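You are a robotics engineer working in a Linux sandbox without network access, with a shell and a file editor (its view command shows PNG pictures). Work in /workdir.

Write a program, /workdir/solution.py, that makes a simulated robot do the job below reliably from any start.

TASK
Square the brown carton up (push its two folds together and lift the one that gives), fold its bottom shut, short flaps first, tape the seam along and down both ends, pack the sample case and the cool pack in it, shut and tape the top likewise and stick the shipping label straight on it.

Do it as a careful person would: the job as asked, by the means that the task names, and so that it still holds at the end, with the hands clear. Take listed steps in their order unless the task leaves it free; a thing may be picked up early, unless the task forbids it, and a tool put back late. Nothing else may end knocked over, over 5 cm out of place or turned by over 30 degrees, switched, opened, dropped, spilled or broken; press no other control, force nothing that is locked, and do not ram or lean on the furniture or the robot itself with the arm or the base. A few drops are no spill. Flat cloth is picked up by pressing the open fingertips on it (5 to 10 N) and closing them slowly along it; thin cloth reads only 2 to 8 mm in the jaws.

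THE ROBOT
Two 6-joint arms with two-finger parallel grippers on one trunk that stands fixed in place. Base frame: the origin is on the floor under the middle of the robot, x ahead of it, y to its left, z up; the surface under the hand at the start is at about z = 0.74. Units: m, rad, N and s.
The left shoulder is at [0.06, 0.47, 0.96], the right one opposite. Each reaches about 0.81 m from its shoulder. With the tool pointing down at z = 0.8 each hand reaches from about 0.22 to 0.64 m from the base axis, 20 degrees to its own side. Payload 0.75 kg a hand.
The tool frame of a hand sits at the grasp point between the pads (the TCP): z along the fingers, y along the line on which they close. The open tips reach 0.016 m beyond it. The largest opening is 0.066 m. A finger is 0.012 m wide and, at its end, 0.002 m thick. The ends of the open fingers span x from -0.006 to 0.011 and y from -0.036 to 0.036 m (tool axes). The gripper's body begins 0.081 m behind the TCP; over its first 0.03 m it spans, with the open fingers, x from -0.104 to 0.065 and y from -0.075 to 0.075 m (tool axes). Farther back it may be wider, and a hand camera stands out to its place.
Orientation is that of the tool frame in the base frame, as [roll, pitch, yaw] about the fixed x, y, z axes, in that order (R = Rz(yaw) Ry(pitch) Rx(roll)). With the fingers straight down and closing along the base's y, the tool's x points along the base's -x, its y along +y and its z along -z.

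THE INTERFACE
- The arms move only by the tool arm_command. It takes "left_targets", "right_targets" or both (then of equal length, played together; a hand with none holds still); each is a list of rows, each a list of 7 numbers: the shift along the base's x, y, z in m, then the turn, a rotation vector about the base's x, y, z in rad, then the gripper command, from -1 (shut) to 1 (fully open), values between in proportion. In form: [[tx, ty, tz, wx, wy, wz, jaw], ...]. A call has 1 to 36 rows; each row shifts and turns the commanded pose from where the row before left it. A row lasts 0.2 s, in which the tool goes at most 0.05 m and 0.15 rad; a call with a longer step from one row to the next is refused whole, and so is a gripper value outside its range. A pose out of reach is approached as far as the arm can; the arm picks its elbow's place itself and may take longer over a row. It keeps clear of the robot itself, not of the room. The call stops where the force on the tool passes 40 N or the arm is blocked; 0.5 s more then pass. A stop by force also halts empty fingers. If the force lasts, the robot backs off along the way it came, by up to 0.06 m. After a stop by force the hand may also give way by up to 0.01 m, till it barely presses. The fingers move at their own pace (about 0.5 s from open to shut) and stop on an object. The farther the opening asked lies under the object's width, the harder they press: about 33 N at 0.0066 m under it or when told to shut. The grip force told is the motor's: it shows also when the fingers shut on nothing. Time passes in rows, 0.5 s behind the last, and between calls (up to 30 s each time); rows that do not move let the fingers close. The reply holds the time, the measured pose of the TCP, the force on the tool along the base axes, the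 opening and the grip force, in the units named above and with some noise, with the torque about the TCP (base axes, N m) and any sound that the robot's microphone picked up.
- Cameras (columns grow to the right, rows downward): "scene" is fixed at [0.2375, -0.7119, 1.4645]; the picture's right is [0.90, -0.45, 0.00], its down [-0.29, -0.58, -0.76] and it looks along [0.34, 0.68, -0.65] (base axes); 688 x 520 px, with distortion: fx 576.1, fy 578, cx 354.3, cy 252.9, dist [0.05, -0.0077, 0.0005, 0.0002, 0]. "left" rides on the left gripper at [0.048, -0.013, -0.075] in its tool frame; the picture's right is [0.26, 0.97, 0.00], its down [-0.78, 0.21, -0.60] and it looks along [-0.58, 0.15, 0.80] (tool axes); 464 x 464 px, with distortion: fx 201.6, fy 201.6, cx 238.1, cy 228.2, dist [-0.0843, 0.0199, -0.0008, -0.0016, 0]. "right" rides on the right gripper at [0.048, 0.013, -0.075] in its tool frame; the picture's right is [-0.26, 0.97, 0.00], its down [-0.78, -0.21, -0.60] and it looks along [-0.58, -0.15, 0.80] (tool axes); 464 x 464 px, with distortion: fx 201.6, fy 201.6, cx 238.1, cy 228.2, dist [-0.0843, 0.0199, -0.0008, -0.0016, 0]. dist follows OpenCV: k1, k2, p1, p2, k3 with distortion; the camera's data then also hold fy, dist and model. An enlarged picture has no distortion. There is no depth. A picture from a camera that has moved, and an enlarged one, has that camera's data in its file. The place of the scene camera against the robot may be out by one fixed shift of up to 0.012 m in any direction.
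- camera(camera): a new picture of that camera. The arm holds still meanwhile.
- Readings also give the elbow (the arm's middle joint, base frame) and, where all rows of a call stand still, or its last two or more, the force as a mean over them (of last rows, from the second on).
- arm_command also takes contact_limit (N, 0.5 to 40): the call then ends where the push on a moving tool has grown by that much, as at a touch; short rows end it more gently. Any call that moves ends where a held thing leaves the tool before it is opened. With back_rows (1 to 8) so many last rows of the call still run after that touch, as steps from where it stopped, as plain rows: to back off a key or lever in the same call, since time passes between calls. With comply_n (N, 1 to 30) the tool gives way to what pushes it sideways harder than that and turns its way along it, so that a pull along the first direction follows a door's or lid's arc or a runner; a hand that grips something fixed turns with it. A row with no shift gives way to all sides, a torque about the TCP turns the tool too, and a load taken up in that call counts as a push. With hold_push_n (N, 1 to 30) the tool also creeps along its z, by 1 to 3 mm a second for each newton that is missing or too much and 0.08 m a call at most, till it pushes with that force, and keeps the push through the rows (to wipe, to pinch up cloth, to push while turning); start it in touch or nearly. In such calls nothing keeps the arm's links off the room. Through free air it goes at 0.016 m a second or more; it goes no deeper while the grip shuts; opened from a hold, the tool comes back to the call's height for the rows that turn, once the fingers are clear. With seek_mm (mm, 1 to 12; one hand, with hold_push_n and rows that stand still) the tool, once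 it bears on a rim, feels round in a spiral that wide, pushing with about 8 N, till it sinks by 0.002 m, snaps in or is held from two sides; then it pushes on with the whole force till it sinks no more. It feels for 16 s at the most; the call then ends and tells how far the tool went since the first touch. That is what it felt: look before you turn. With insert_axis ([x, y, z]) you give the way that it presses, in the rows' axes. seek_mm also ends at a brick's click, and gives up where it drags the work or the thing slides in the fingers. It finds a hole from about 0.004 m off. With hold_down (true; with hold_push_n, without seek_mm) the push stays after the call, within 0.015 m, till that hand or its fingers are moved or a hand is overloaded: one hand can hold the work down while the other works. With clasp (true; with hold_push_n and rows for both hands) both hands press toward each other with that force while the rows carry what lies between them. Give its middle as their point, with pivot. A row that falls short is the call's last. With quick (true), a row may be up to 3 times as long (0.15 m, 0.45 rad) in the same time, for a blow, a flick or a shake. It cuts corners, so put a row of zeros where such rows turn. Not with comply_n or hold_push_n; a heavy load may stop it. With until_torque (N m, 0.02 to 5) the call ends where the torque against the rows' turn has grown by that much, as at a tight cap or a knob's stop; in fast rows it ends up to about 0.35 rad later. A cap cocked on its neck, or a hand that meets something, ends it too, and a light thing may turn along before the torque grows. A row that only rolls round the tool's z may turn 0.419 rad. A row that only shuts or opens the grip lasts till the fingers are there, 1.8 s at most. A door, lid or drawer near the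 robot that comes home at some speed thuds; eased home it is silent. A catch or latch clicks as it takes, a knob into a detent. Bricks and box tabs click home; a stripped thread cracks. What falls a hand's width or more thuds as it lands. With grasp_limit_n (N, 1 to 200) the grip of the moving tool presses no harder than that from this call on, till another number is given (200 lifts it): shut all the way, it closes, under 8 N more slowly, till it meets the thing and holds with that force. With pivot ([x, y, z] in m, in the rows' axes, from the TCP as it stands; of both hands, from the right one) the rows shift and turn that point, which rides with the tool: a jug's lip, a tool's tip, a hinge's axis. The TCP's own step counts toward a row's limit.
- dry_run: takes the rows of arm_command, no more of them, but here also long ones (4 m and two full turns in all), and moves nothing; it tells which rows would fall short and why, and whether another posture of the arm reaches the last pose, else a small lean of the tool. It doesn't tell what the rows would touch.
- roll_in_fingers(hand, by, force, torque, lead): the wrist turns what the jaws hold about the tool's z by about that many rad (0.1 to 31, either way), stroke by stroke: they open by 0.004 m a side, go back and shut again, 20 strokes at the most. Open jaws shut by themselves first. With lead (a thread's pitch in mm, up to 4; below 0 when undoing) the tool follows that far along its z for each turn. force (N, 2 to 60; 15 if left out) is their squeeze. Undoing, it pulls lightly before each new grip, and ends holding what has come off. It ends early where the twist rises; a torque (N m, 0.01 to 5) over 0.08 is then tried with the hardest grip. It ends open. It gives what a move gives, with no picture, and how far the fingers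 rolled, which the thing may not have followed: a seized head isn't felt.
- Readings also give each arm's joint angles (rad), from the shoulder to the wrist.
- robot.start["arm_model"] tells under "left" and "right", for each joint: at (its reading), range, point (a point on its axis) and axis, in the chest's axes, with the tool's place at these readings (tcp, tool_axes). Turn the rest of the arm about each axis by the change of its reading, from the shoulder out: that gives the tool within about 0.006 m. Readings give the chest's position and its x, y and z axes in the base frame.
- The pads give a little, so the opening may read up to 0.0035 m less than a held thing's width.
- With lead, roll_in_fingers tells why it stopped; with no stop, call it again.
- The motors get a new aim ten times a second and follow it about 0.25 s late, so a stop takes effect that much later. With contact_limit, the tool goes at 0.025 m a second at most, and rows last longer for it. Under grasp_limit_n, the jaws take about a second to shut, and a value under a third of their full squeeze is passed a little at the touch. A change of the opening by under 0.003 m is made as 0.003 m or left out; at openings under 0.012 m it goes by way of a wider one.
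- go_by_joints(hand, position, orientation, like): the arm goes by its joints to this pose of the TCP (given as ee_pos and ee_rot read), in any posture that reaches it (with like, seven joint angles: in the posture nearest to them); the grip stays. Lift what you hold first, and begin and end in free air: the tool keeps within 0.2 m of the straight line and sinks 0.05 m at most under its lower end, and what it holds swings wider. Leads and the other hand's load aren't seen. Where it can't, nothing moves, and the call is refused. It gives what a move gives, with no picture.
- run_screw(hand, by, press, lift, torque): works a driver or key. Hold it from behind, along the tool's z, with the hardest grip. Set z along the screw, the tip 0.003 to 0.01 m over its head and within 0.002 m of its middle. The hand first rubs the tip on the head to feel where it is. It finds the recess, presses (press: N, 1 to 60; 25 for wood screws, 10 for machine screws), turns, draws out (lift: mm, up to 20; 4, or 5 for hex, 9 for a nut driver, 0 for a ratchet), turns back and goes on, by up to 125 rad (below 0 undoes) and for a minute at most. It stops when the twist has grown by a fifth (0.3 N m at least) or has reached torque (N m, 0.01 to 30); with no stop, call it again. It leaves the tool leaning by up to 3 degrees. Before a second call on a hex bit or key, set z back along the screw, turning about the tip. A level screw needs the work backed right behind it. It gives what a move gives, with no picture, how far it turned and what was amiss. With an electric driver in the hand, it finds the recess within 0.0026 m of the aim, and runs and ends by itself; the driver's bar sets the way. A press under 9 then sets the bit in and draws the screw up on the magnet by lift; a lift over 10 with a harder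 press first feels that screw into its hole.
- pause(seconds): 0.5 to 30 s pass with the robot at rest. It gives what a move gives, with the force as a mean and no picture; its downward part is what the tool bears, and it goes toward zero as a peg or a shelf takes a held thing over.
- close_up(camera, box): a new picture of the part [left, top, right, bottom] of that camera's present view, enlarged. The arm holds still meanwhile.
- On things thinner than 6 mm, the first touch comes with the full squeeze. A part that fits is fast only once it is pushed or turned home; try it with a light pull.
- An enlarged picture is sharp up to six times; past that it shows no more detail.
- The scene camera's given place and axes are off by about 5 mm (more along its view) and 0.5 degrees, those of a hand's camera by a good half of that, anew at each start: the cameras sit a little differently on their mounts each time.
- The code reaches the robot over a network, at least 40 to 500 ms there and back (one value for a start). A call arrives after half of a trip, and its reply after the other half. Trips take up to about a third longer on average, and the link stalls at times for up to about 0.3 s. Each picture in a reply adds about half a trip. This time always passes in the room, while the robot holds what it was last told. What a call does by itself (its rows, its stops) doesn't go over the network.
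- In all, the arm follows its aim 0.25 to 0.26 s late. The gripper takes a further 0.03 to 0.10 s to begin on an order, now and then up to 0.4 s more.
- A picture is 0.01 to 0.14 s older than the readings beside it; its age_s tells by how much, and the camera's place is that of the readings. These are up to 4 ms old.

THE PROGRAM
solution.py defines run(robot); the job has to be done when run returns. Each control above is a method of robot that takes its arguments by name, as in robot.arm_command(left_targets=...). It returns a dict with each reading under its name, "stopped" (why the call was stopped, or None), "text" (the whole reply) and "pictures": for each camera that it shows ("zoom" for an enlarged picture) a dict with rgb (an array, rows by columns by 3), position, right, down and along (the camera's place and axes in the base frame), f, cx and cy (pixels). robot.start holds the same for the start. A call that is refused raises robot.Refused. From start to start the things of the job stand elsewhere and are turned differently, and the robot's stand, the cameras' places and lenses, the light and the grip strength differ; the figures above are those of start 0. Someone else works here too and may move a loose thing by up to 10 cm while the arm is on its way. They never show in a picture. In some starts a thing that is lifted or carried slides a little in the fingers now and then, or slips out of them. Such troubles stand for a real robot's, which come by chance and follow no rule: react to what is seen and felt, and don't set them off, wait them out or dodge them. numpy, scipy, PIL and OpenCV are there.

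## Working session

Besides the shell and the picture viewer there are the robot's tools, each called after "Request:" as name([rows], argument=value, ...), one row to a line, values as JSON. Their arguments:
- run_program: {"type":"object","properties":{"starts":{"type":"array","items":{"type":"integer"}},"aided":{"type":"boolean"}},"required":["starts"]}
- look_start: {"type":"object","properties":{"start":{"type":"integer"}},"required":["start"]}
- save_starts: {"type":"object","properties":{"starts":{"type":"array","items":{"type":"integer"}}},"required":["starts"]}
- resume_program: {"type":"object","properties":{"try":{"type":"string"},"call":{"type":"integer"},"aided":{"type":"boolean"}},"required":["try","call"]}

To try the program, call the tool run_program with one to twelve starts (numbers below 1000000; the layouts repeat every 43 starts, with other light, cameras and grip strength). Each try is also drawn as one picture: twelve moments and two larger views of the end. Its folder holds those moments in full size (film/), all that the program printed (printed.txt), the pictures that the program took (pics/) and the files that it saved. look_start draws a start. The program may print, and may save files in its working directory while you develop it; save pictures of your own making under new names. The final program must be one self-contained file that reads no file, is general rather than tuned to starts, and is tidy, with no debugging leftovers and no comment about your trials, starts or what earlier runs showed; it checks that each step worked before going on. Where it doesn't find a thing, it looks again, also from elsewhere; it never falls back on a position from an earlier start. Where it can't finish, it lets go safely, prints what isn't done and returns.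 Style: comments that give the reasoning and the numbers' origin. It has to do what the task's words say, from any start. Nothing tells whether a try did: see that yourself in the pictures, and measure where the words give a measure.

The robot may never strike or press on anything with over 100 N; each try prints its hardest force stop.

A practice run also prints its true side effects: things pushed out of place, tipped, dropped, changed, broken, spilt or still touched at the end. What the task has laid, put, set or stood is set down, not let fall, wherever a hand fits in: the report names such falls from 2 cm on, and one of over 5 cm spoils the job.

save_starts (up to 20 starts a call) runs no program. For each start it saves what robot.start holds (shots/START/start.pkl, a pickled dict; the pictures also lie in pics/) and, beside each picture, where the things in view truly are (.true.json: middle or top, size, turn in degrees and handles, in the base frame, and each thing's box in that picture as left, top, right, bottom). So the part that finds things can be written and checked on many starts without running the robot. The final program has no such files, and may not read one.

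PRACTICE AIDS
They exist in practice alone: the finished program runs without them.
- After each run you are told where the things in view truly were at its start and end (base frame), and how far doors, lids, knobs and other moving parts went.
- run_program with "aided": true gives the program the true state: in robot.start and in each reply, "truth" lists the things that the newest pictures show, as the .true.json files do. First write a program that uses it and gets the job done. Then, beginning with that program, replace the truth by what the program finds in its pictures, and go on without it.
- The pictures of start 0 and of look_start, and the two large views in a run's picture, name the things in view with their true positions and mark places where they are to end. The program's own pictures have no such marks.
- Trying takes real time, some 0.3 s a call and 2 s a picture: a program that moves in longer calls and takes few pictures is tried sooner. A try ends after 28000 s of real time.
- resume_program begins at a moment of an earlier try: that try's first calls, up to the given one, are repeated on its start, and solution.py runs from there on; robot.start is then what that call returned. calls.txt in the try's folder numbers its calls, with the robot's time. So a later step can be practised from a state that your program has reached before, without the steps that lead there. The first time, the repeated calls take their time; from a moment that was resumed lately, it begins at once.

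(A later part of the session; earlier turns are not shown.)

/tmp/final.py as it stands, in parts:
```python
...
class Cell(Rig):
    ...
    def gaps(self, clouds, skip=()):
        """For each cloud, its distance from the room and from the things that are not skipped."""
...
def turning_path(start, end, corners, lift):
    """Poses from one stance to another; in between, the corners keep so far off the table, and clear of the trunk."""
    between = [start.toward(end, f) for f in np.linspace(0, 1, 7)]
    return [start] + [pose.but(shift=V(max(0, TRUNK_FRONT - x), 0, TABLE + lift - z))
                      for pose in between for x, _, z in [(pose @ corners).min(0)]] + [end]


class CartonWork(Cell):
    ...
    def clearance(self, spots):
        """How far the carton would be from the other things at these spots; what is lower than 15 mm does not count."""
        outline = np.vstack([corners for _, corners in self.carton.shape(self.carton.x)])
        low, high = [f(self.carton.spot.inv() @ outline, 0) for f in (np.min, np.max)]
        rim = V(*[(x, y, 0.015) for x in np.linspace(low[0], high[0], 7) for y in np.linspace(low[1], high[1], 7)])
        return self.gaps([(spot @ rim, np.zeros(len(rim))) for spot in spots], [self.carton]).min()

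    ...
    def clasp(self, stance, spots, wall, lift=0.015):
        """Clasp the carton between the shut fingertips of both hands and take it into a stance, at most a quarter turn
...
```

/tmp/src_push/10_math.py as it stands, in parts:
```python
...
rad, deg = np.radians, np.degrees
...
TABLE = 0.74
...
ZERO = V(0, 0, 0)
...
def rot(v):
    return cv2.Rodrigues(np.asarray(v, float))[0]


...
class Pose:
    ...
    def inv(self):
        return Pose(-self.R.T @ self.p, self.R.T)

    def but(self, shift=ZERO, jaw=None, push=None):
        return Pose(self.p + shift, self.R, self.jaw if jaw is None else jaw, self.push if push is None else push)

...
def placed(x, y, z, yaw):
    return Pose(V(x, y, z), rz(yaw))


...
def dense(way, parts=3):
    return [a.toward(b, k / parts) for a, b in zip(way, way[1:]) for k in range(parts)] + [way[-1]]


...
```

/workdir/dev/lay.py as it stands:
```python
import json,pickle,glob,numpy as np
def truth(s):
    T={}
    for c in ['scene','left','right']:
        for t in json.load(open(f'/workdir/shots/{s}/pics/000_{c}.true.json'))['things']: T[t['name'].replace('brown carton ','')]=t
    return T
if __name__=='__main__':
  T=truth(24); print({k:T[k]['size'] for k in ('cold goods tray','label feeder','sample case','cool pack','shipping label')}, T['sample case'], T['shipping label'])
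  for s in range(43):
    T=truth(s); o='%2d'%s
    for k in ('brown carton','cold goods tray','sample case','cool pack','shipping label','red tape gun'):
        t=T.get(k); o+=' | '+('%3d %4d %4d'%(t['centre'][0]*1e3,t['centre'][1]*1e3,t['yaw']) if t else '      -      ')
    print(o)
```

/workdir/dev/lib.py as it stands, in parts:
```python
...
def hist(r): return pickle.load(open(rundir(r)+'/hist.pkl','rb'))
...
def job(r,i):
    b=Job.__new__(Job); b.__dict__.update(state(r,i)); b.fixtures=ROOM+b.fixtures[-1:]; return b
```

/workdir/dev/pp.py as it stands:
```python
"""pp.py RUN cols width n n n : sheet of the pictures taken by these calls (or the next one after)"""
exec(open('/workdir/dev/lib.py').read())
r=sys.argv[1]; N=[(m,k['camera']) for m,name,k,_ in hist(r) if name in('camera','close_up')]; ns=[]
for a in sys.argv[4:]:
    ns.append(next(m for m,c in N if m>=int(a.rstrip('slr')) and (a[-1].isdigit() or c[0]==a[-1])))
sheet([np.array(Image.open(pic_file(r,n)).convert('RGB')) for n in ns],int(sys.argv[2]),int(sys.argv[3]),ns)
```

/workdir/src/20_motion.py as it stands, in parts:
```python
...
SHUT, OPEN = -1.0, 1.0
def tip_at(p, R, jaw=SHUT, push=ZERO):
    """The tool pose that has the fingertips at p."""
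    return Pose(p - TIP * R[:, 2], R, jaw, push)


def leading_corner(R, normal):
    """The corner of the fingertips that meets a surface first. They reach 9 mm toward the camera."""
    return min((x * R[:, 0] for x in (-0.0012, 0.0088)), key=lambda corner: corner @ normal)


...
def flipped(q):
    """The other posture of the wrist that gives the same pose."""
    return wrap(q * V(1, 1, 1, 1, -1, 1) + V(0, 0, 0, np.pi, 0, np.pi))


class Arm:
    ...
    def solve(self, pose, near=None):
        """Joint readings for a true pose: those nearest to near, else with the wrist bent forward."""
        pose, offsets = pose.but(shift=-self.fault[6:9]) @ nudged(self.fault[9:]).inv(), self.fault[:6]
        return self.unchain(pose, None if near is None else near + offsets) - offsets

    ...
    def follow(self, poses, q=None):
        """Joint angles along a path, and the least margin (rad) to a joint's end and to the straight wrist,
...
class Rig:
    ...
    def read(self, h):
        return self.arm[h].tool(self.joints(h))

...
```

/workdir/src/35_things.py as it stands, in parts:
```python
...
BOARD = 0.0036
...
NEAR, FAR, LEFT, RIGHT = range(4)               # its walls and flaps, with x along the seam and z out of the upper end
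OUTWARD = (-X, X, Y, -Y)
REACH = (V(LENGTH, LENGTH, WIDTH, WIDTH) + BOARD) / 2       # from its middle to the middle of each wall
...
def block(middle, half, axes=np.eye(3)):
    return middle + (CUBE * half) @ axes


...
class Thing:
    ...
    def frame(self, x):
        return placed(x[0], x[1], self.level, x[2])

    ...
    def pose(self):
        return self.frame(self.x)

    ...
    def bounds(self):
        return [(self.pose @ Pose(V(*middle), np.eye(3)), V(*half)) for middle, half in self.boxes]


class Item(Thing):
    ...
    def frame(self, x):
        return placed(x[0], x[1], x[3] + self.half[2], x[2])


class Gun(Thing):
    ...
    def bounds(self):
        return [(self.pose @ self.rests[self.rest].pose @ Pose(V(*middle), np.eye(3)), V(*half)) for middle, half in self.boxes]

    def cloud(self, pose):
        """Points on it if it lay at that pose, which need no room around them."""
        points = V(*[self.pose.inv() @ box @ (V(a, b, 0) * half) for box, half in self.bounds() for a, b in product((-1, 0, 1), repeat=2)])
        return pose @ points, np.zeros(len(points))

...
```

```bash
cd /workdir; sed -n '/^== 8/,$p' runs/124_start3246/log.txt | grep -v "saw\|MISSED" | head -50 | cut -c1-230; cat > /tmp/h.py <<'E'
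exec(open('/workdir/dev/lib.py').read())
H=hist('124_start3246')
for n,name,k,r in H:
    if name=='arm_command' and r.get('stopped') and '40 N' in r['stopped']:
        p=[x for x in H if x[0]==n-1][0][3]
        print(n,len(k['left_targets']),r['stopped'][:40]); print('  before q',np.round(p['left_joint angles'],2),p['left_contact_force'],p['left_wrist_torque'],'R',p['right_contact_force']); print('  after q',np.round(r['left_joint angles'],2),r['left_contact_force'],r['left_wrist_torque'],'R',np.round(r['right_joint angles'],2),r['right_contact_force'])
print([x for x in H if x[3].get('stopped')][-1][3]['text'])
E
python3 /tmp/h.py
```

```text
== 8 tip the carton on its end (call 420, t 601, real 527)
  approach {'l': (0, 11), 'r': (0, 25)}
  [428] mv |l[395 -29 861] e[-3 0 2] F[-5 5 2] w0 |r[390 -243 854] e[2 0 -1] F[-4 -2 2] w0 C[387 -208 864] y-1 t90 bb:90 bt:1 bw:88 fb:90 lb:92 lt:1 rb:94 
  [429] mv |l[397 -30 859] e[-1 -1 0] F[-6 4 2] w0 |r[388 -243 853] e[0 0 -2] F[5 0 -2] w0 C[387 -208 864] y-1 t90 bb:90 bt:1 bw:88 fb:90 lb:92 lt:1 rb:94 
  [430] mv |r[387 -244 856] e[-1 0 1] F[6 1 -4] w0 C[387 -208 864] y-1 t90 bb:90 bt:1 bw:88 fb:90 lb:92 lt:1 rb:94 
  [434] mv |l[399 -42 858] e[3 2 -1] F[-8 16 4] w0 |r[389 -231 858] e[1 -3 3] F[-2 -11 -1] w0 C[391 -209 865] y-2 t90 bb:90 bt:1 bw:88 fb:90 lb:92 lt:1 rb:94 
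  [435] mv |l[397 -39 849] e[3 1 -4] F[-2 9 3] w0 |r[398 -226 854] e[-1 -2 2] F[1 -7 2] w0 C[395 -205 854] y90 t93 bb:90 bw:88 fb:90 lb:91 lt:1 rb:92 
  [436] mv |l[395 -10 847] e[0 0 -5] F[3 -5 -4] w0 |r[397 -255 854] e[-2 -1 1] F[3 1 -5] w0 C[394 -206 849] y92 t91 bb:90 bw:88 fb:90 lb:91 lt:1 rb:92 
== 9 stand it upright (call 444, t 641, real 559)
  approach {'l': (0, 0), 'r': (0, 18)}
  [452] mv |l[409 -28 865] e[4 -1 14] F[-10 10 11] w0 |r[406 -240 853] e[-1 1 1] F[-5 -1 3] w0 C[394 -206 849] y92 t91 bb:90 bw:88 fb:90 lb:91 lt:1 rb:92 
  [453] mv |l[408 -28 865] e[3 -1 15] F[-2 6 22] w0 |r[407 -239 853] e[0 1 1] F[-5 0 1] w0 C[394 -206 849] y92 t91 bb:90 bw:88 fb:90 lb:91 lt:1 rb:92 
  [454] mv |l[409 -29 864] e[4 -2 14] F[-17 16 30] w0 |r[408 -242 852] e[1 -2 0] F[-5 -1 2] w0 C[394 -206 849] y92 t91 bb:90 bw:88 fb:90 lb:91 lt:1 rb:92 
  STOP 458 stopped in row 3 (left hand): the force on the tool passed its limit at 40 N (the readings are from after the stop); the commanded pose is now the measured one
Could not stand it upright: stopped in row 3 (left hand): the force on the tool passed its limit at 40 N (the readings are from after the stop); the commanded pose is now the measured one.
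  RETRY 458 [-0.    0.19 -0.    0.18]
  [458]  |l[408 -35 864] e[0 0 0] F[7 -6 2] w0 |r[408 -239 851] e[0 0 0] F[1 0 0] w0 C[394 -206 849] y92 t91 bb:90 bw:88 fb:90 lb:91 lt:1 rb:92 
  approach {'l': (0, 0), 'r': (0, 17)}
  [482] mv |l[410 -28 864] e[4 -2 14] F[-11 12 15] w0 |r[407 -242 850] e[0 -1 -2] F[-4 -1 2] w0 C[394 -206 849] y92 t91 bb:90 bw:88 fb:90 lb:91 lt:1 rb:92 
  [483] mv |l[409 -29 865] e[3 -3 15] F[-17 17 28] w0 |r[408 -241 851] e[1 0 -2] F[1 -1 -2] w0 C[394 -206 849] y92 t91 bb:90 bw:88 fb:90 lb:91 lt:1 rb:92 
  STOP 484 stopped in row 1 (left hand): the force on the tool passed its limit at 41 N (the readings are from after the stop); the commanded pose is now the measured one
Could not stand it upright: stopped in row 1 (left hand): the force on the tool passed its limit at 41 N (the readings are from after the stop); the commanded pose is now the measured one.
  RETRY 484 [-0.01  0.19 -0.    0.18]
  [484]  |l[410 -29 865] e[0 0 0] F[-3 4 2] w0 |r[409 -241 853] e[0 0 0] F[-4 0 2] w0 C[394 -206 849] y92 t91 bb:90 bw:88 fb:90 lb:91 lt:1 rb:92 
  approach {'l': (0, 0), 'r': (0, 18)}
  [508] mv |l[410 -27 866] e[4 0 16] F[-11 12 15] w0 |r[407 -240 852] e[-1 1 0] F[-5 0 2] w0 C[394 -206 849] y92 t91 bb:90 bw:88 fb:90 lb:91 lt:1 rb:92 
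  [509] mv |l[410 -27 865] e[4 -1 15] F[-16 17 28] w0 C[394 -206 849] y92 t91 bb:90 bw:88 fb:90 lb:91 lt:1 rb:92 
  STOP 510 stopped in row 1 (left hand): the force on the tool passed its limit at 42 N (the readings are from after the stop); the commanded pose is now the measured one
Could not stand it upright: stopped in row 1 (left hand): the force on the tool passed its limit at 42 N (the readings are from after the stop); the commanded pose is now the measured one.
  RETRY 510 [-0.01  0.19 -0.    0.18]
  [510]  |l[410 -28 866] e[0 0 0] F[-4 3 4] w0 |r[407 -240 851] e[0 0 0] F[2 0 0] w0 C[394 -206 849] y92 t91 bb:90 bw:88 fb:90 lb:91 lt:1 rb:92 
  approach {'l': (0, 0), 'r': (0, 18)}
  [534] mv |l[410 -27 866] e[4 0 15] F[-10 12 16] w0 |r[406 -242 854] e[-1 -1 1] F[-5 -1 2] w0 C[394 -206 849] y92 t91 bb:90 bw:88 fb:90 lb:91 lt:1 rb:92 
  [535] mv |l[410 -28 866] e[4 -1 16] F[-6 10 28] w0 |r[408 -241 852] e[1 0 0] F[-6 -1 1] w0 C[394 -206 849] y92 t91 bb:90 bw:88 fb:90 lb:91 lt:1 rb:92 
  STOP 536 stopped in row 1 (left hand): the force on the tool passed its limit at 47 N (the readings are from after the stop); the commanded pose is now the measured one
Could not stand it upright: stopped in row 1 (left hand): the force on the tool passed its limit at 47 N (the readings are from after the stop); the commanded pose is now the measured one.
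  RETRY 536 [-0.01  0.19 -0.01  0.18]
  [536]  |l[411 -28 867] e[0 0 0] F[-1 2 5] w0 |r[408 -241 852] e[0 0 0] F[-4 0 0] w0 C[394 -206 849] y92 t91 bb:90 bw:88 fb:90 lb:91 lt:1 rb:92 
  approach {'l': (0, 0), 'r': (0, 17)}
  [560] mv |l[408 -28 865] e[3 -1 15] F[-12 10 13] w0 |r[406 -240 852] e[-1 1 -1] F[-4 0 3] w0 C[394 -206 849] y92 t91 bb:90 bw:88 fb:90 lb:91 lt:1 rb:92 
  [561] mv |l[409 -28 864] e[3 -1 14] F[-17 17 26] w0 |r[408 -241 852] e[1 0 -1] F[-5 0 1] w0 C[394 -206 849] y92 t91 bb:90 bw:88 fb:90 lb:91 lt:1 rb:92 
  STOP 562 stopped in row 1 (left hand): the force on the tool passed its limit at 42 N (the readings are from after the stop); the commanded pose is now the measured one
Could not stand it upright: stopped in row 1 (left hand): the force on the tool passed its limit at 42 N (the readings are from after the stop); the commanded pose is now the measured one.
  RETRY 562 [-0.01  0.19 -0.    0.18]
  [562]  |l[409 -28 865] e[0 0 0] F[-4 3 2] w0 |r[408 -241 852] e[0 0 0] F[-1 0 1] w0 C[394 -206 849] y92 t91 bb:90 bw:88 fb:90 lb:91 lt:1 rb:92 
TROUBLE 578 gave up [-0.61 -0.61  0.25  0.25  0.25  0.25]
  [578]  |l[311 175 1042] e[0 -1 4] F[1 -1 0] w66 |r[309 -354 1039] e[0 0 0] F[1 0 -3] w66 C[394 -206 849] y92 t91 bb:90 bw:88 fb:90 lb:91 lt:1 rb:92 
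458 3 stopped in row 3 (left hand): the force Traceback (most recent call last):
  File "/tmp/h.py", line 6, in <module>
    print(n,len(k['left_targets']),r['stopped'][:40]); print('  before q',np.round(p['left_joint angles'],2),p['left_contact_force'],p['left_wrist_torque'],'R',p['right_contact_force']); print('  after q',np.round(r['left_joint angles'],2),r['left_contact_force'],r['left_wrist_torque'],'R',np.round(r['right_joint angles'],2),r['right_contact_force'])
                                                                                   ~^^^^^^^^^^^^^^^^^^^^^
KeyError: 'left_joint angles'
```

```bash
cd /workdir; cat src/40_cell.py; sed -n 1,60p dev/lib.py
```

```text
# ---------------------------------------------------------------- finding things and getting to them

CAMERAS = ('scene',) + HANDS
CAMERA = V(0.048, 0, -0.075)
# Outermost points of the gripper's body in tool axes: finger rail, the block opposite the camera, camera, wrist.
BODY = V(*[(x, s * y, z) for s in (-1, 1) for x, y, z in (
    (0.02, 0.075, -0.081), (-0.02, 0.075, -0.081), (0, 0.075, -0.111), (-0.104, 0.025, -0.081), (-0.06, 0.025, -0.081),
    (-0.104, 0.025, -0.13), (0.065, 0.025, -0.065), (0.065, 0.025, -0.11), (0.03, 0.035, -0.15), (-0.03, 0.035, -0.15))])
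FOREARM_RADIUS = 0.04
# Boxes (pose, half size) that are always there: the table, the trunk and the arms' feet on it. The robot's own parts
# include the 2 cm that it keeps off them, as dry_run shows.
TRUNK_FRONT = 0.202
ROOM = [(placed(0.72, 0, 0.24, 0), V(0.5, 1, 0.5)), (placed(0, 0, 0.41, 0), V(TRUNK_FRONT, 0.7, 0.415))] + [
    (placed(0.06, y, 0.83, 0), V(*half)) for y in (-0.47, 0.47) for half in ((0.135, 0.1, 0.025), (0.108, 0.085, 0.09))]
# Ways of looking at something, unlike each other: tilt, azimuth from the arm's own direction, roll (degrees).
GAZES = [(35, -45, 180), (20, 0, 90), (40, 45, 180), (30, 0, -90), (45, 0, 180), (40, -40, 120), (40, 40, -120),
         (10, 0, 180), (55, 0, 180), (50, -30, 0), (50, 30, 0)]
SWEEP = [V(x, y, TABLE) for y in (-0.1, 0.2, -0.45) for x in (0.55, 0.35)]
# Margins are in rad of a joint or in tenths of a metre. A roomy one is as good as any; the boxes and the joints'
# ends are set with a little to spare, so a tight one still does.
ROOMY, TIGHT = 0.25, -0.04


def gaze(target, distance, R):
    """The tool pose whose camera looks along R's z at the target, in the part of the picture beyond the fingers."""
    tool = R @ ry(rad(16))
    return Pose(target - distance * R[:, 2] - tool @ CAMERA, tool, OPEN)


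HOME = {h: gaze(V(0.38, y, TABLE), 0.4, lean(25, azimuth, -1)) for h, y, azimuth in (('left', 0.09, -50), ('right', -0.27, 50))}


def leaflet(foot):
    """The room that the leaflet may take up, leaning back from a line along the table."""
    return Pose(V(foot, -0.25, TABLE), ry(rad(26))) @ placed(0.1, 0, 0.15, 0), V(0.1, 0.35, 0.15)


def other(h):
    return HANDS[1 - HANDS.index(h)]


def apart(a, b):
    """How far the rim of a thing as large as the carton has moved between two poses."""
    return norm(a.p - b.p) + 0.1 * norm(rotvec(a.R @ b.R.T))


class Cell(Rig):
    """The robot with its cameras, and what it knows of the things on the table."""

    def __init__(self, robot):
        super().__init__(robot)
        self.optics = Optics(self.arm, {h: self.raw(h).inv() @ given_pose(robot.start['pictures'][h]) for h in HANDS})
        self.carton, self.gun, self.label = Carton('carton'), Gun('tape gun'), FedLabel('shipping label')
        self.pack = Item('cool pack', 'blue', (0.14, 0.052, 0.034), 0.006)
        self.case = Item('sample case', 'orange', (0.13, 0.052, 0.054), 0.0025)
        self.things = [self.carton, self.pack, self.case, self.gun, self.label]
        self.fixtures, self.edge, self.gazes = ROOM, 0.2, 0

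    # ---- keeping clear

    def cloud(self, h, q, jaw, tips=True):
        """Points on the arm and on what it holds, with the room that each needs around it."""
        arm = self.arm[h]
        half, (_, joints, _) = (jaw + 1) * 0.0165, arm.chain(q)
        points = [BODY, [(x, s * (half + y), z) for s in (-1, 1) for x, y, z in (
            (-0.015, 0.028, -0.06), (0.035, 0.028, -0.06), (-0.012, 0.018, -0.03), (0.02, 0.018, -0.03), (0.004, 0, TIP))[:4 + tips]]]
        if arm.held and tips:
            thing, grasp = arm.held
            points += [grasp.inv() @ block(V(*middle), V(*size)) for middle, size in thing.boxes]
        points = arm.tool(q) @ np.vstack(points)
        forearm = joints[3] + np.linspace(0, 0.8, 5)[:, None] * (joints[2] - joints[3])
        return np.vstack([points, forearm]), np.r_[np.zeros(len(points)), np.full(5, FOREARM_RADIUS)]

    def gaps(self, clouds, skip=()):
        """For each cloud, its distance from the room and from the things that are not skipped."""
        skip = list(skip) + [arm.held[0] for arm in self.arm.values() if arm.held]
        # The leaflet stands behind the line of the label feeder, and behind the gun should that have rolled so far.
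        boxes = self.fixtures + [leaflet(max(0.61, self.label.x[0], self.gun.x[0] + 0.08))]
        boxes += [box for thing in self.things if thing.seen and thing not in skip for box in thing.bounds()]
        points, radii = map(np.array, zip(*clouds))
        beyond = np.array([np.abs((points - pose.p) @ pose.R) - half for pose, half in boxes])
        return (np.linalg.norm(np.maximum(beyond, 0), axis=-1) + np.minimum(beyond.max(-1), 0) - radii).min(axis=(0, 2))

    def gap_to_partner(self, h, clouds):
        """For each cloud, its distance from the other arm, less the 2 cm that the robot keeps between them."""
        partner = self.arm[other(h)]
        points, radii = self.cloud(partner.name, partner.q, partner.goal.jaw)
        return V(*[(cdist(p, points) - r[:, None] - radii).min() - 0.02 for p, r in clouds])

    def rate(self, h, way, skip=(), bend=None):
        """The least margin along a way, and the joint angles to begin it in. Only the fingertips, what they hold
        and the skipped things may touch anything. bend, 1 or -1, is the way the wrist has to be bent; it is not
        flipped while the hand holds something."""
        arm, way = self.arm[h], dense(way)
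        first, bend = arm.solve(way[0]), np.sign(arm.q[4]) if arm.held else bend
        qs, margin = max((arm.follow(way, q) for q in (first, flipped(first)) if bend in (None, np.sign(q[4]))),
                         key=lambda t: min(t[1], ROOMY) - 0.02 * (t[0][0, 4] * arm.q[4] < 0))
        jaws = [arm.goal.jaw if pose.jaw is None else pose.jaw for pose in way]
        gap = self.gaps([self.cloud(h, q, jaw, tips=False) for q, jaw in zip(qs, jaws)], skip).min()
        return min(margin, 10 * gap, ROOMY), qs[0]

    def room_at(self, h, thing, ways, bend=None):
        """The margin on the best of some ways, given in the axes of a thing."""
        return max(self.rate(h, [thing.pose @ pose for pose in way], [thing], bend)[0] for way in ways)

    def travel(self, h, pose, q=None):
        """Go to a pose in free air by the first of some routes that keeps clear of everything."""
        arm = self.arm[h]
        q = self.rate(h, [pose])[1] if q is None else q
        jaw = arm.goal.jaw if pose.jaw is None else pose.jaw
        home, best = arm.solve(HOME[h]), (-np.inf, None)

        def rising(q, steps):
            return [q] + [np.clip(arm.solve(arm.tool(q).but(shift=0.05 * k * Z), q), Q_LOW + 0.1, Q_HIGH - 0.1) for k in range(1, steps + 1)]

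        # At home with the wrist flipped, the forearm and the hand are rolled nearly to their ends.
        rolled = V(*home[:3], np.copysign(2.8, arm.q[3] + q[3]), -home[4], np.copysign(2.8, arm.q[5] + q[5]))
        # By way of home a long thing would swing round and pivot in the fingers.
        vias = [[]] + [[via] for via in (home, rolled) if not arm.held or arm.held[0] is not self.gun and via[4] * q[4] > 0]
        for via, (up, down) in product(vias, sorted(product((0, 1, 2, 4), (0, 1, 3)), key=sum)):
            stops = rising(arm.q, up) + via + rising(q, down)[::-1]
            qs = [arm.q] + [a + (b - a) * k / n for a, b in zip(stops, stops[1:])
                            for n in [int(np.abs(b - a).max() / 0.08) + 1] for k in range(1, n + 1)]
            clouds = [self.cloud(h, w, jaw) for w in qs]
            gaps = np.minimum(self.gaps(clouds), self.gap_to_partner(h, clouds))
            # Close to its ends a route need be no clearer than they are.
            along = np.r_[0, np.cumsum([np.abs(b[0] - a[0]).max() for a, b in zip(clouds, clouds[1:])])]
            # Where the wrist flips, the robot picks its own way.
            needed = np.where(np.abs(np.array(qs)[:, 4]) < 0.25, 0.05, 0.025)
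            needed = np.minimum(needed, np.minimum(gaps[0] + 0.1 * along, gaps[-1] + 0.1 * (along[-1] - along))) - 0.004
            best = max(best, ((gaps - needed).min(), qs), key=lambda t: t[0])
            if best[0] >= 0:
                break
        if best[0] < -0.025:
            raise Trouble('there is no free way for the %s hand' % h)
        self.swing(h, best[1][1:], jaw)
        self.trim(h)

    def rest(self, *hands):
        for h in hands:
            if apart(self.goal(h), HOME[h]) > 0.03 and not self.arm[h].held:
                self.travel(h, HOME[h])

    def let_go(self):
        """Stop pushing and draw back; the right hand first, as the left one may be holding the carton for it."""
        for h in HANDS[::-1]:
            arm = self.arm[h]
            if arm.held and self.width(h) < arm.held[0].thickness - 0.006:
                self.release(h, 0.066)
            if apart(self.goal(h), HOME[h]) > 0.03:
                here = self.read(h).but(jaw=SHUT if arm.held else jaw_for(min(0.066, self.width(h) + 0.02)))
                with suppress(Trouble):
                    self.move({h: [here, here.but(shift=0.13 * Z if arm.held else -0.05 * here.R[:, 2])]}, step=0.012)
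                self.trim(h)
        self.rest(*HANDS[::-1])

    # ---- holding

    def hold(self, h, thing, grasp, weight=2.0, middle=ZERO, point=ZERO):
        """From now on the hand's moves allow for the thing's weight and bulk, and it pushes with that point of it."""
        arm = self.arm[h]
        arm.held, arm.load, arm.point = (thing, grasp), (weight, grasp.inv() @ middle), grasp.inv() @ point

    def release(self, h, width):
        arm = self.arm[h]
        arm.held, arm.load, arm.point = None, (0.0, ZERO), TIP * Z
        self.grip(h, jaw_for(width))

    def check_grip(self, h, thing):
        if abs(self.width(h) - thing.thickness) > 0.006:
            self.release(h, 0.066)
            raise Trouble('the %s is not in the %s hand' % (thing.name, h))

    def measure_held(self, h, spread):
        """See how the thing in a hand has slid and turned. spread: how far it may have, in the tool's axes."""
        arm, view = self.arm[h], self.view(h)
        thing, grasp = arm.held
        self.check_grip(h, thing)
        view.blank(fingers(view.carrier, self.width(h)))
        # The gun's roll is left out: it is too like the card behind it.
        for pitch in (0, 2, -2, 4, -4):
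            fit = Fit(lambda d: thing.shape_at(view.carrier @ nudged(d) @ grasp.inv())[:2], V(0, 0, 0, 0, pitch * spread[4], 0),
                      spread, [view], (40, 30, 20, 12, 8, 5, 3, 3), in_hand=True)
            if fit.share >= 0.5:
                arm.held, arm.point = (thing, grasp @ nudged(fit.x).inv()), nudged(fit.x) @ arm.point
                return True
        return False

    # ---- looking

    def view(self, name):
        return View(self.optics, name, self.call('camera', camera=name)['pictures'][name])

    def view_from_elsewhere(self, h, target, distance=0.3):
        """A picture of the target from the next place that the hand can get to, or None."""
        bearing = deg(np.arctan2(*(target - self.arm[h].shoulder)[1::-1]))
        for _ in GAZES:
            tilt, azimuth, roll = GAZES[self.gazes % len(GAZES)]
            pose = gaze(target, distance, lean(tilt, bearing + azimuth) @ rz(rad(roll)))
            margin, q = self.rate(h, [pose])
            self.gazes += 1
            cloud = self.cloud(h, q, OPEN)
            if margin > 0.15 and cloud[0][:, 2].min() > TABLE + 0.11 and self.gaps([cloud]) > 0.03 and self.gap_to_partner(h, [cloud]) > 0.06:
                self.travel(h, pose, q)
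                return self.view(h)
        return None

    def measure(self, thing, views, reaches=(20, 12, 8, 5, 3, 3), least=0):
        """Fit a thing to the pictures, where it is expected or else wherever it shows. Tells the share of its
        outline that was met, or 0 if it was not found."""
        def guesses():
            yield from [thing.x] * thing.seen
            for x in thing.guesses():
                yield from search(thing.shape, x, views, x[2] + thing.turns)

        for guess in guesses():
            fit = Fit(thing.shape, guess, thing.loose, views, reaches)
            # Each of its colours has to show: the gun's handle alone would fit either way round.
            if fit.met >= 30 and fit.each_met >= 8 and fit.spread[2] < rad(2.5):
                if fit.share >= max(least, thing.share_needed(guess)):
                    thing.x, thing.seen = fit.x, True
                    self.optics.learn(fit)
                    return fit.share
                least = max(least, fit.share)
        return 0

    def look(self, thing, cameras=CAMERAS):
        """Hands that are close to the carton see only scraps of it; then a clear picture of the scene decides."""
        views = {name: self.view(name) for name in cameras}
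        return self.measure(thing, list(views.values())) or thing is self.carton and self.measure(thing, [views['scene']], least=0.9)

    def find(self, thing, cameras=CAMERAS):
        """Look from where the cameras are, then from around the thing's last place, then all over the table.
        Tells if the first look was enough."""
        if self.look(thing, cameras):
            return True
        if any(self.goal(h).push.any() for h in HANDS):      # that hand must not wander off to look
            raise Trouble('the %s does not look as it should' % thing.name)
        for target in [thing.pose.p] * 2 * thing.seen + SWEEP:
            views = []
            for h in HANDS:
                if not self.arm[h].held:
                    views.append(self.view_from_elsewhere(h, target))
                    self.rest(h)
            views = [view for view in views if view] + [self.view('scene')]
            if self.measure(thing, views) or any(self.measure(thing, [view], least=0.85) for view in views[:-1]):
                return False
        raise Trouble('the %s is not to be found' % thing.name)

    def confirm(self, thing, cameras=CAMERAS):
        """A last look just before touching a thing, as someone may have moved it while the hand was on its way."""
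        before = thing.pose
        if self.look(thing, cameras) and apart(before, thing.pose) > 0.015:
            raise Trouble('the %s has been moved' % thing.name)

    def survey(self):
        """Find everything. The flat carton, seen by each hand in several postures, shows the cameras' faults."""
        for _ in range(3):
            self.rest(*HANDS)
            views = [self.view(name) for name in CAMERAS]
            rough = (30, 30, 20, 12, 8, 5, 3, 3)
            if not any(self.measure(self.carton, [view], rough) for view in views):
                self.find(self.carton)
            for h in HANDS:
                own = list(filter(None, [self.view_from_elsewhere(h, self.carton.pose.p) for _ in range(3)]))
                self.rest(h)
                views += own
                # The fingers in the picture show where the camera sits on the hand.
                eye = self.optics.eye[h]
                eye.mount = eye.told
                shifts = [Fit(lambda x: fingers(view.carrier.but(shift=view.carrier.R @ x), self.width(h)), ZERO, [0.003] * 3,
                              [view], (12, 8, 5, 3, 3), in_hand=True).x for view in views if view.eye is eye]
                eye.mount = eye.told.but(shift=-np.median(shifts, 0))
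            self.optics.forget()
            if self.measure(self.carton, views, rough):
                break
        else:
            raise Trouble('the pictures of the carton do not agree')
        for thing in self.things[1:]:
            if not self.measure(thing, views):
                self.find(thing)
        self.edge = table_edge(views)
        self.furnish()

    def furnish(self):
        """The tray lies under the two items."""
        tray = placed(*(self.pack.x[:2] + self.case.x[:2]) / 2, TABLE, self.case.x[2]), V(0.09, 0.11, 0.016)
        self.fixtures = ROOM + [tray]

    def on_table(self, spot, inside=0.095):
        """A spot, moved away from the robot if that is needed to have it so far inside the table's edge."""
        return spot.but(shift=max(0, self.edge + inside - spot.p[0]) * X)

    def approach(self, thing, origin, cameras=CAMERAS, bend=None, **options):
        """Each hand has options, {choice: way}, the ways given in the axes origin(). It goes to the beginning of
        the best one and looks again, until the thing is found where it was expected. Tells the choices."""
        self.rest(*[h for h in HANDS if h not in options and not self.goal(h).push.any()])
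        for _ in range(4):
            before, chosen = origin(), {}
            for h, ways in options.items():
                rated = {choice: self.rate(h, [before @ pose for pose in way], [thing], bend) for choice, way in ways.items()}
                # Among those with room enough, the earlier and the nearer ones are preferred.
                costs = [0.004 * k + 0.003 * np.abs(q - self.arm[h].q).max() - min(margin, 0.18) for k, (margin, q) in enumerate(rated.values())]
                chosen[h] = list(rated)[int(np.argmin(costs))]
                margin, q = rated[chosen[h]]
                if margin < TIGHT:
                    raise Trouble('the %s hand has no room to get at the %s' % (h, thing.name))
                if other(h) in options and other(h) not in chosen and self.gap_to_partner(h, [self.cloud(h, q, OPEN)]) < 0.02:
                    self.rest(other(h))
                self.travel(h, before @ ways[chosen[h]][0], q)
            if self.find(thing, cameras) and apart(before, origin()) < 0.02:
                return chosen
        raise Trouble('the %s does not stay where it is seen' % thing.name)

    def fetch(self, h, thing, options):
        """Approach a thing that is to be carried off. Each choice has a way at the thing, in its axes, and a way
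        where it is to go; the wrist has to be bent alike for both."""
        room = {(bend, choice): min(self.rate(h, [thing.pose @ pose for pose in here], [thing], bend)[0],
                                    self.rate(h, there, [thing, self.carton], bend)[0], 0.12)
                for bend in np.sign(self.arm[h].q[4]) * V(1, -1) for choice, (here, there) in options.items()}
        bend, best = max(room, key=room.get)
        if room[bend, best] < TIGHT:
            raise Trouble('the %s hand has no room to bring the %s' % (h, thing.name))
        return self.approach(thing, lambda: thing.pose, (h, 'scene'), bend, **{h: {
            choice: here for choice, (here, _) in options.items() if room[bend, choice] > room[bend, best] - 0.02}})[h]


import pickle,sys,glob,json,time
from PIL import Image
for f in sorted(glob.glob('/workdir/src/[1-8]*.py')): exec(open(f).read())
np.set_printoptions(precision=2, suppress=True, linewidth=200)
sys.path.insert(0,'/workdir/dev')
from lay import truth
def states(run):
    S=pickle.load(open(f'/workdir/runs/{run}/states.pkl','rb')); return {k:pickle.loads(v) for k,v in S.items()}
def P_(v): return Pose(*v[1:])
def raw(rep,h): return Pose(rep[h+'_ee_pos'], Rotation.from_euler('xyz', rep[h+'_ee_rot']).as_matrix())
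def load(f):
    c=json.load(open(f[:-4]+'.json')); c={k:(np.array(v) if isinstance(v,list) else v) for k,v in c.items()}
    c['rgb']=np.array(Image.open(f).convert('RGB')); return c
def shot(s): return pickle.load(open(f'/workdir/shots/{s}/start.pkl','rb'))
ST=shot(0)
TOLD={h:raw(ST,h).inv()@given_pose(ST['pictures'][h]) for h in HANDS}
def optics_of(st):
    arms={h:Arm(h) for h in HANDS}
    for h,a in arms.items(): a.q=np.delete(st[h+'_joint angles'],2); a.goal=raw(st,h).but(jaw=1)
    O=Optics(arms,{h:raw(st,h).inv()@given_pose(st['pictures'][h]) for h in HANDS})
    for n,p in st['pictures'].items(): View(O,n,p)
    return O
def run_views(run,O=None):
    """all pictures of a run: (call number, View, reply before)"""
    S=states(run); H=pickle.load(open(f'/workdir/runs/{run}/hist.pkl','rb')); n0=max(S)-len(H)
    if O is None: O=optics_of({**S[0]['reply'],'pictures':{n:load(f'/workdir/runs/{run}/pics/000_{n}.png') for n in ('scene','left','right')}})
    F=[f for f in sorted(glob.glob(f'/workdir/runs/{run}/pics/*.png')) if '/000_' not in f]; out=[]
    for i,(name,k,r) in enumerate(H):
        if name in('camera','close_up'):
            f=F.pop(0); st=S[n0+i]
            for h in HANDS: O.eye[h].arm.q=np.delete(st['reply'][h+'_joint angles'],2)
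            w=View(O,k['camera'],load(f)); w.n=n0+i+1; w.T=S[n0+i+1]['T']; w.file=f; w.reply=st['reply']; out.append(w)
    return O,out
def overlay(view,solids,k=1,crop=False,reach=3):
    im=cv2.resize((view.rgb*175).clip(0,255).astype(np.uint8),None,fx=k,fy=k)
    col,w,uv,out=view.outline(solids)
    for c in set(col):
        m=col==c; off,j=view.edges(c,uv[m],out[m],reach)
        for p,o,jj in zip(uv[m],off,j):
            cv2.circle(im,tuple((((p+.5)*k-.5)*8).astype(int).tolist()),9,(0,255,0) if abs(o)<2.5 else (255,0,255) if jj else (80,80,255),-1,cv2.LINE_AA,3)
    if crop and len(uv):
        c=(uv.min(0)+uv.max(0))/2*k; h=(uv.max(0)-uv.min(0)).max()*k*.6+8; im=cv2.getRectSubPix(im,(int(2*h),int(2*h)),tuple(map(float,c)))
    return im
def sheet(ims,cols=4,w=400,labels=None):
    T=[]
    for i,im in enumerate(ims):
        f=w/max(im.shape[:2]); t=np.zeros((w,w,3),np.uint8); r=cv2.resize(im,None,fx=f,fy=f,interpolation=cv2.INTER_AREA)[:w,:w]; t[:r.shape[0],:r.shape[1]]=r
        if labels: cv2.putText(t,str(labels[i]),(3,14),0,.5,(255,255,0),1,cv2.LINE_AA)
        T.append(t)
    while len(T)%cols: T.append(T[0]*0)
    Image.fromarray(np.vstack([np.hstack(T[i:i+cols]) for i in range(0,len(T),cols)])).save('/workdir/pics/s.png')
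PAL=dict(dim=(70,70,70),black=(0,0,0),card=(190,140,70),roll=(255,255,0),orange=(255,100,0),red=(200,0,0),blue=(0,100,255),white=(255,255,255))
def classes(view):
    im=np.full(view.rgb.shape,160,np.uint8)
    for k,c in PAL.items(): im[view.masks[k]>0]=c
    return im
def calibrated(s,pin=True):
    O,W=run_views(f'069_start{s}'); t=W[-1].T['brown carton']; g=V(*t['centre'][:2],rad(t['yaw']),rad(2))
    for h in HANDS:
        o=np.median([Fit(lambda v:fingers(w.carrier@Pose(v,np.eye(3)),.066),ZERO,[.003]*3,[w],(12,8,5,3,3),True).x for w in W if w.eye.name==h],0); O.eye[h].mount=O.eye[h].told.but(shift=-o)
```

```bash
cd /workdir; ls runs/124_start3246/film; python3 dev/pp.py 124_start3246 3 500 455s 456l 457r 459s
```

```text
00_0s.png
01_87s.png
02_167s.png
03_306s.png
04_397s.png
05_517s.png
06_615s.png
07_665s.png
08_737s.png
09_843s.png
10_899s.png
11_942s.png
```

View /workdir/pics/s.png

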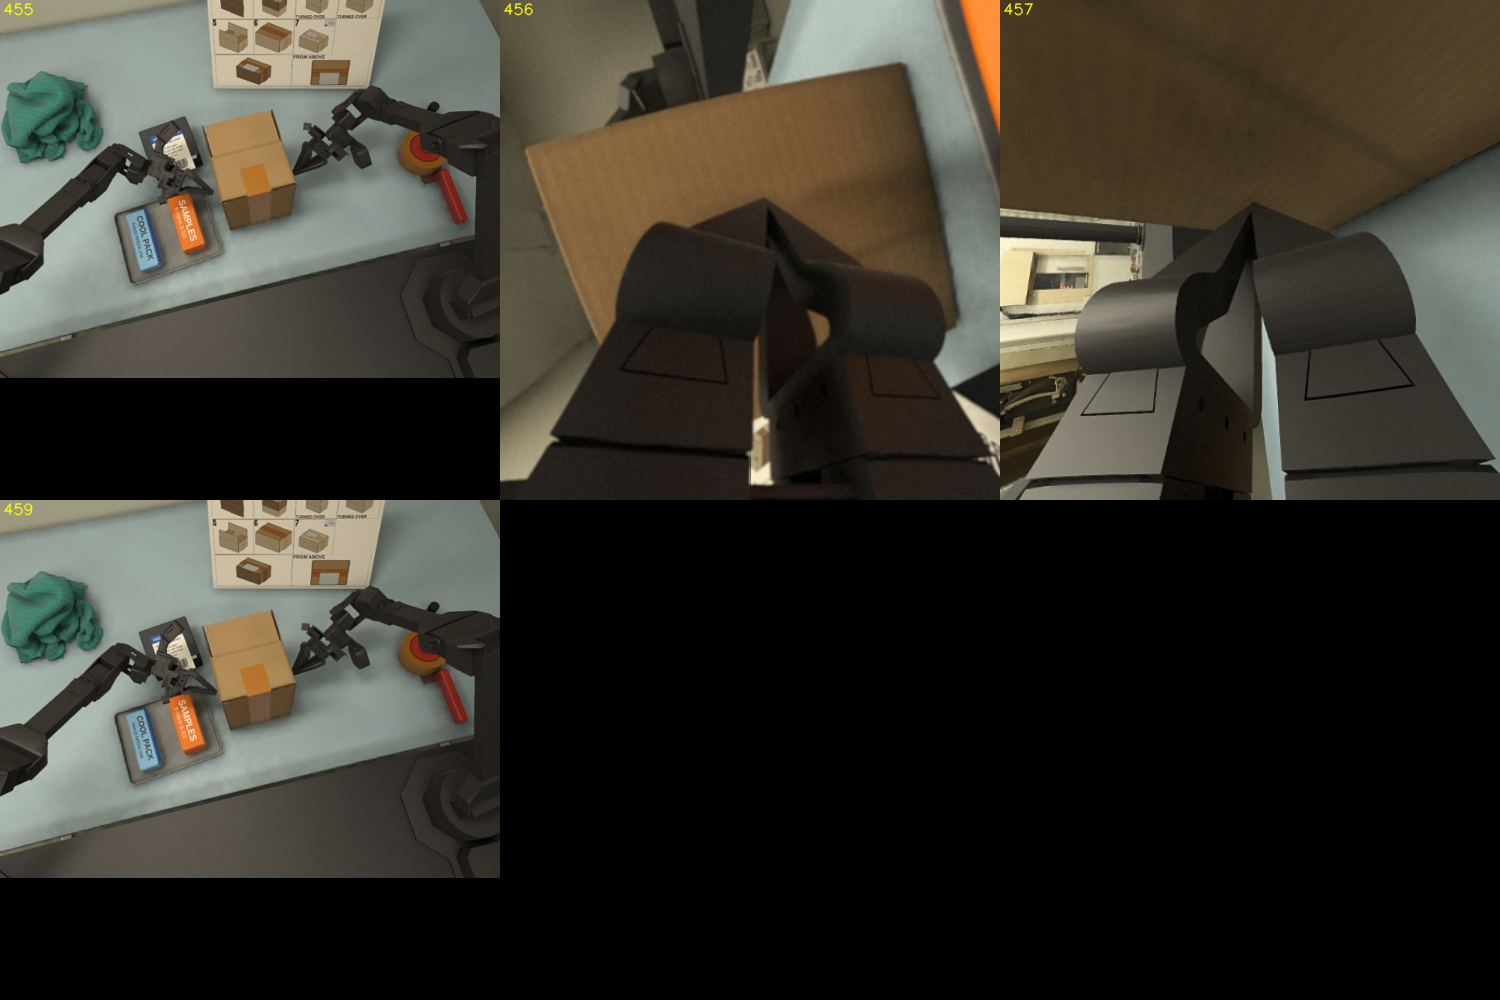

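```bash
cd /workdir; sed -n 60,140p dev/lib.py | grep -n "^def " ; cat > /tmp/c.py <<'E'
exec(open('/workdir/dev/lib.py').read())
b=job('124_start3246',9)
carton=b.carton; wall=LEFT; lift=.015; stance='over'
print(carton.x, carton.stance, [ (t.name,t.x[:3]) for t in b.things[1:]])
(box, half), = carton.bounds()
corners = carton.pose.inv() @ box @ block(ZERO, half)
outward = dict(left=OUTWARD[wall], right=-OUTWARD[wall])
def path(spot): return turning_path(carton.pose, carton.frame(np.r_[spot.p[:2], spot.yaw, carton.x[3:]], stance), corners, lift)
def clasps(h, spot):
    n, poses = outward[h], path(spot)
    down = frame(n, x=-poses[len(poses) // 2].R[2])[:, 0]
    aside = -0.01 * Z
    for slant, swing, side in product((35, 25, 45,15), (0, -15, 15, -30, 30,-45,45), (-1, 1)):
        toward = rot(n * rad(swing)) @ down
        R = frame(toward * np.sin(rad(slant)) - n * np.cos(rad(slant)), x=side * toward)
        yield (slant,swing,side),tip_at(n * (REACH[wall] + BOARD / 2) + aside - leading_corner(R, n), R)
def way(h, clasp, spot):
    clear, poses = clasp.but(shift=0.03 * outward[h]), path(spot)
    return [(poses[0] @ clear).but(shift=0.06 * Z), poses[0] @ clear] + [pose @ clasp for pose in poses[::2]] + [poses[-1] @ clear]
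h='left'; arm=b.arm[h]
for y in (-.13,-.17,-.19):
  spot=placed(.39,y,TABLE,0); print('y',y,b.clearance([spot]))
  for k,c in clasps(h,spot):
    w=dense(way(h,c,spot)); first=arm.solve(w[0])
    qs,m=max((arm.follow(w,q) for q in (first,flipped(first))),key=lambda t:t[1])
    cl=[b.cloud(h,q,SHUT,tips=False) for q in qs]; g=b.gaps(cl,[carton])
    i=g.argmin(); pp=b.gaps([(cl[i][0][j:j+1],cl[i][1][j:j+1]) for j in range(len(cl[i][0]))],[carton]); j=pp.argmin()
    if min(m,10*g.min())>-.12: print(k,'joint %.2f gap %.3f at %d/%d'%(m,g.min(),i,len(g)),j,cl[i][0][j])
E
python3 /tmp/c.py; grep -n "def dense" -A8 src/10_math.py; grep -n "def bounds" -A12 src/35_things.py
```

```text
5:def crop(w,p,half,im=None):
9:def register():
14:def rundir(r): return glob.glob('/workdir/runs/'+r+'*')[0]
15:def looks(r): return [pickle.loads(l) for l in pickle.load(open(rundir(r)+'/looks.pkl','rb'))]
16:def hist(r): return pickle.load(open(rundir(r)+'/hist.pkl','rb'))
17:def state(r,i): return pickle.loads(pickle.load(open(rundir(r)+'/states.pkl','rb'))[i])
18:def pic_file(r,n):
23:def look_views(r,l):
29:def job(r,i):
[ 0.39 -0.13  0.03  1.55  1.57  1.57  1.57  1.54  0.03  0.01  0.02  0.03] end [('cool pack', array([0.36, 0.14, 0.11])), ('sample case', array([0.37, 0.03, 0.11])), ('tape gun', array([ 0.38, -0.58, -0.03])), ('shipping label', array([0.54, 0.03, 0.14]))]
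y -0.13 0.015000000000000013
(35, 0, -1) joint 0.21 gap -0.009 at 18/22 11 [0.31 0.04 0.77]
(35, 0, 1) joint 0.18 gap -0.011 at 18/22 6 [0.38 0.05 0.78]
(35, 15, -1) joint 0.13 gap -0.005 at 21/22 13 [0.39 0.12 0.76]
(35, 15, 1) joint 0.09 gap -0.010 at 18/22 6 [0.37 0.05 0.78]
(35, 30, -1) joint 0.02 gap -0.006 at 21/22 13 [0.38 0.12 0.76]
(35, 30, 1) joint -0.05 gap -0.010 at 18/22 6 [0.37 0.05 0.79]
(35, 45, -1) joint -0.08 gap -0.007 at 6/22 1 [0.43 0.04 0.77]
(45, 0, 1) joint -0.07 gap -0.006 at 18/22 6 [0.36 0.05 0.79]
(45, -15, 1) joint -0.08 gap -0.010 at 18/22 6 [0.37 0.05 0.79]
y -0.17 0.015000000000000013
(35, 15, -1) joint 0.13 gap -0.012 at 18/22 13 [0.39 0.05 0.76]
(35, 30, 1) joint -0.05 gap -0.010 at 21/22 6 [0.37 0.04 0.79]
(45, 0, 1) joint -0.12 gap -0.006 at 19/22 6 [0.36 0.02 0.79]
(45, -15, -1) joint -0.10 gap -0.008 at 18/22 13 [0.39 0.05 0.78]
y -0.19 0.015000000000000013
(35, 0, 1) joint 0.08 gap -0.012 at 21/22 6 [0.38 0.02 0.78]
(35, -15, 1) joint 0.09 gap -0.011 at 21/22 6 [0.38 0.02 0.78]
(35, 30, 1) joint -0.05 gap -0.010 at 21/22 6 [0.37 0.02 0.79]
(25, 30, 1) joint 0.10 gap -0.009 at 21/22 6 [0.37 0.02 0.77]
(45, 0, 1) joint -0.10 gap -0.006 at 21/22 6 [0.36 0.02 0.79]
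114:def dense(way, parts=3):
115-    return [a.toward(b, k / parts) for a, b in zip(way, way[1:]) for k in range(parts)] + [way[-1]]
116-
117-
118-def jaw_for(width):
119-    return 2 * width / 0.066 - 1
120-
121-
66:    def bounds(self):
67-        return [(self.pose @ Pose(V(*middle), np.eye(3)), V(*half)) for middle, half in self.boxes]
68-
69-
70-class Item(Thing):
71-    """A box with rounded edges; x also holds the height of what it lies on."""
72-    turns = rad(np.arange(-80, 90, 20))
73-    loose = V(0.02, 0.02, 0.15, 0.002)
74-
75-    def __init__(self, name, colour, size, radius):
76-        super().__init__(name)
77-        self.half, self.thickness = V(*size) / 2, size[1]
78-        self.x[3] = TABLE + 0.004
--
123:    def bounds(self):
124-        return [(self.pose @ self.rests[self.rest].pose @ Pose(V(*middle), np.eye(3)), V(*half)) for middle, half in self.boxes]
125-
126-    def cloud(self, pose):
127-        """Points on it if it lay at that pose, which need no room around them."""
128-        points = V(*[self.pose.inv() @ box @ (V(a, b, 0) * half) for box, half in self.bounds() for a, b in product((-1, 0, 1), repeat=2)])
129-        return pose @ points, np.zeros(len(points))
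130-
131-    def toppled(self, side):
132-        """The standing gun as it will lie once it has been tipped to that side of its y, over the edge of its roll."""
133-        fallen, standing, edge = Gun(self.name), self.rests[self.rest].pose, V(0, 0.027 * side - 0.017, TABLE - self.level)
134-        rest = Gun.ON_HUB if side > 0 else Gun.ON_PLATE
135-        fallen.x[3] = rest
--
234:    def bounds(self):
235-        corners = np.vstack([block(*panel) for panel in self.panels(self.x)])
236-        low, high = corners.min(0), corners.max(0)
237-        return [(self.pose @ Pose((low + high) / 2, np.eye(3)), (high - low) / 2)]
238-
239-
```

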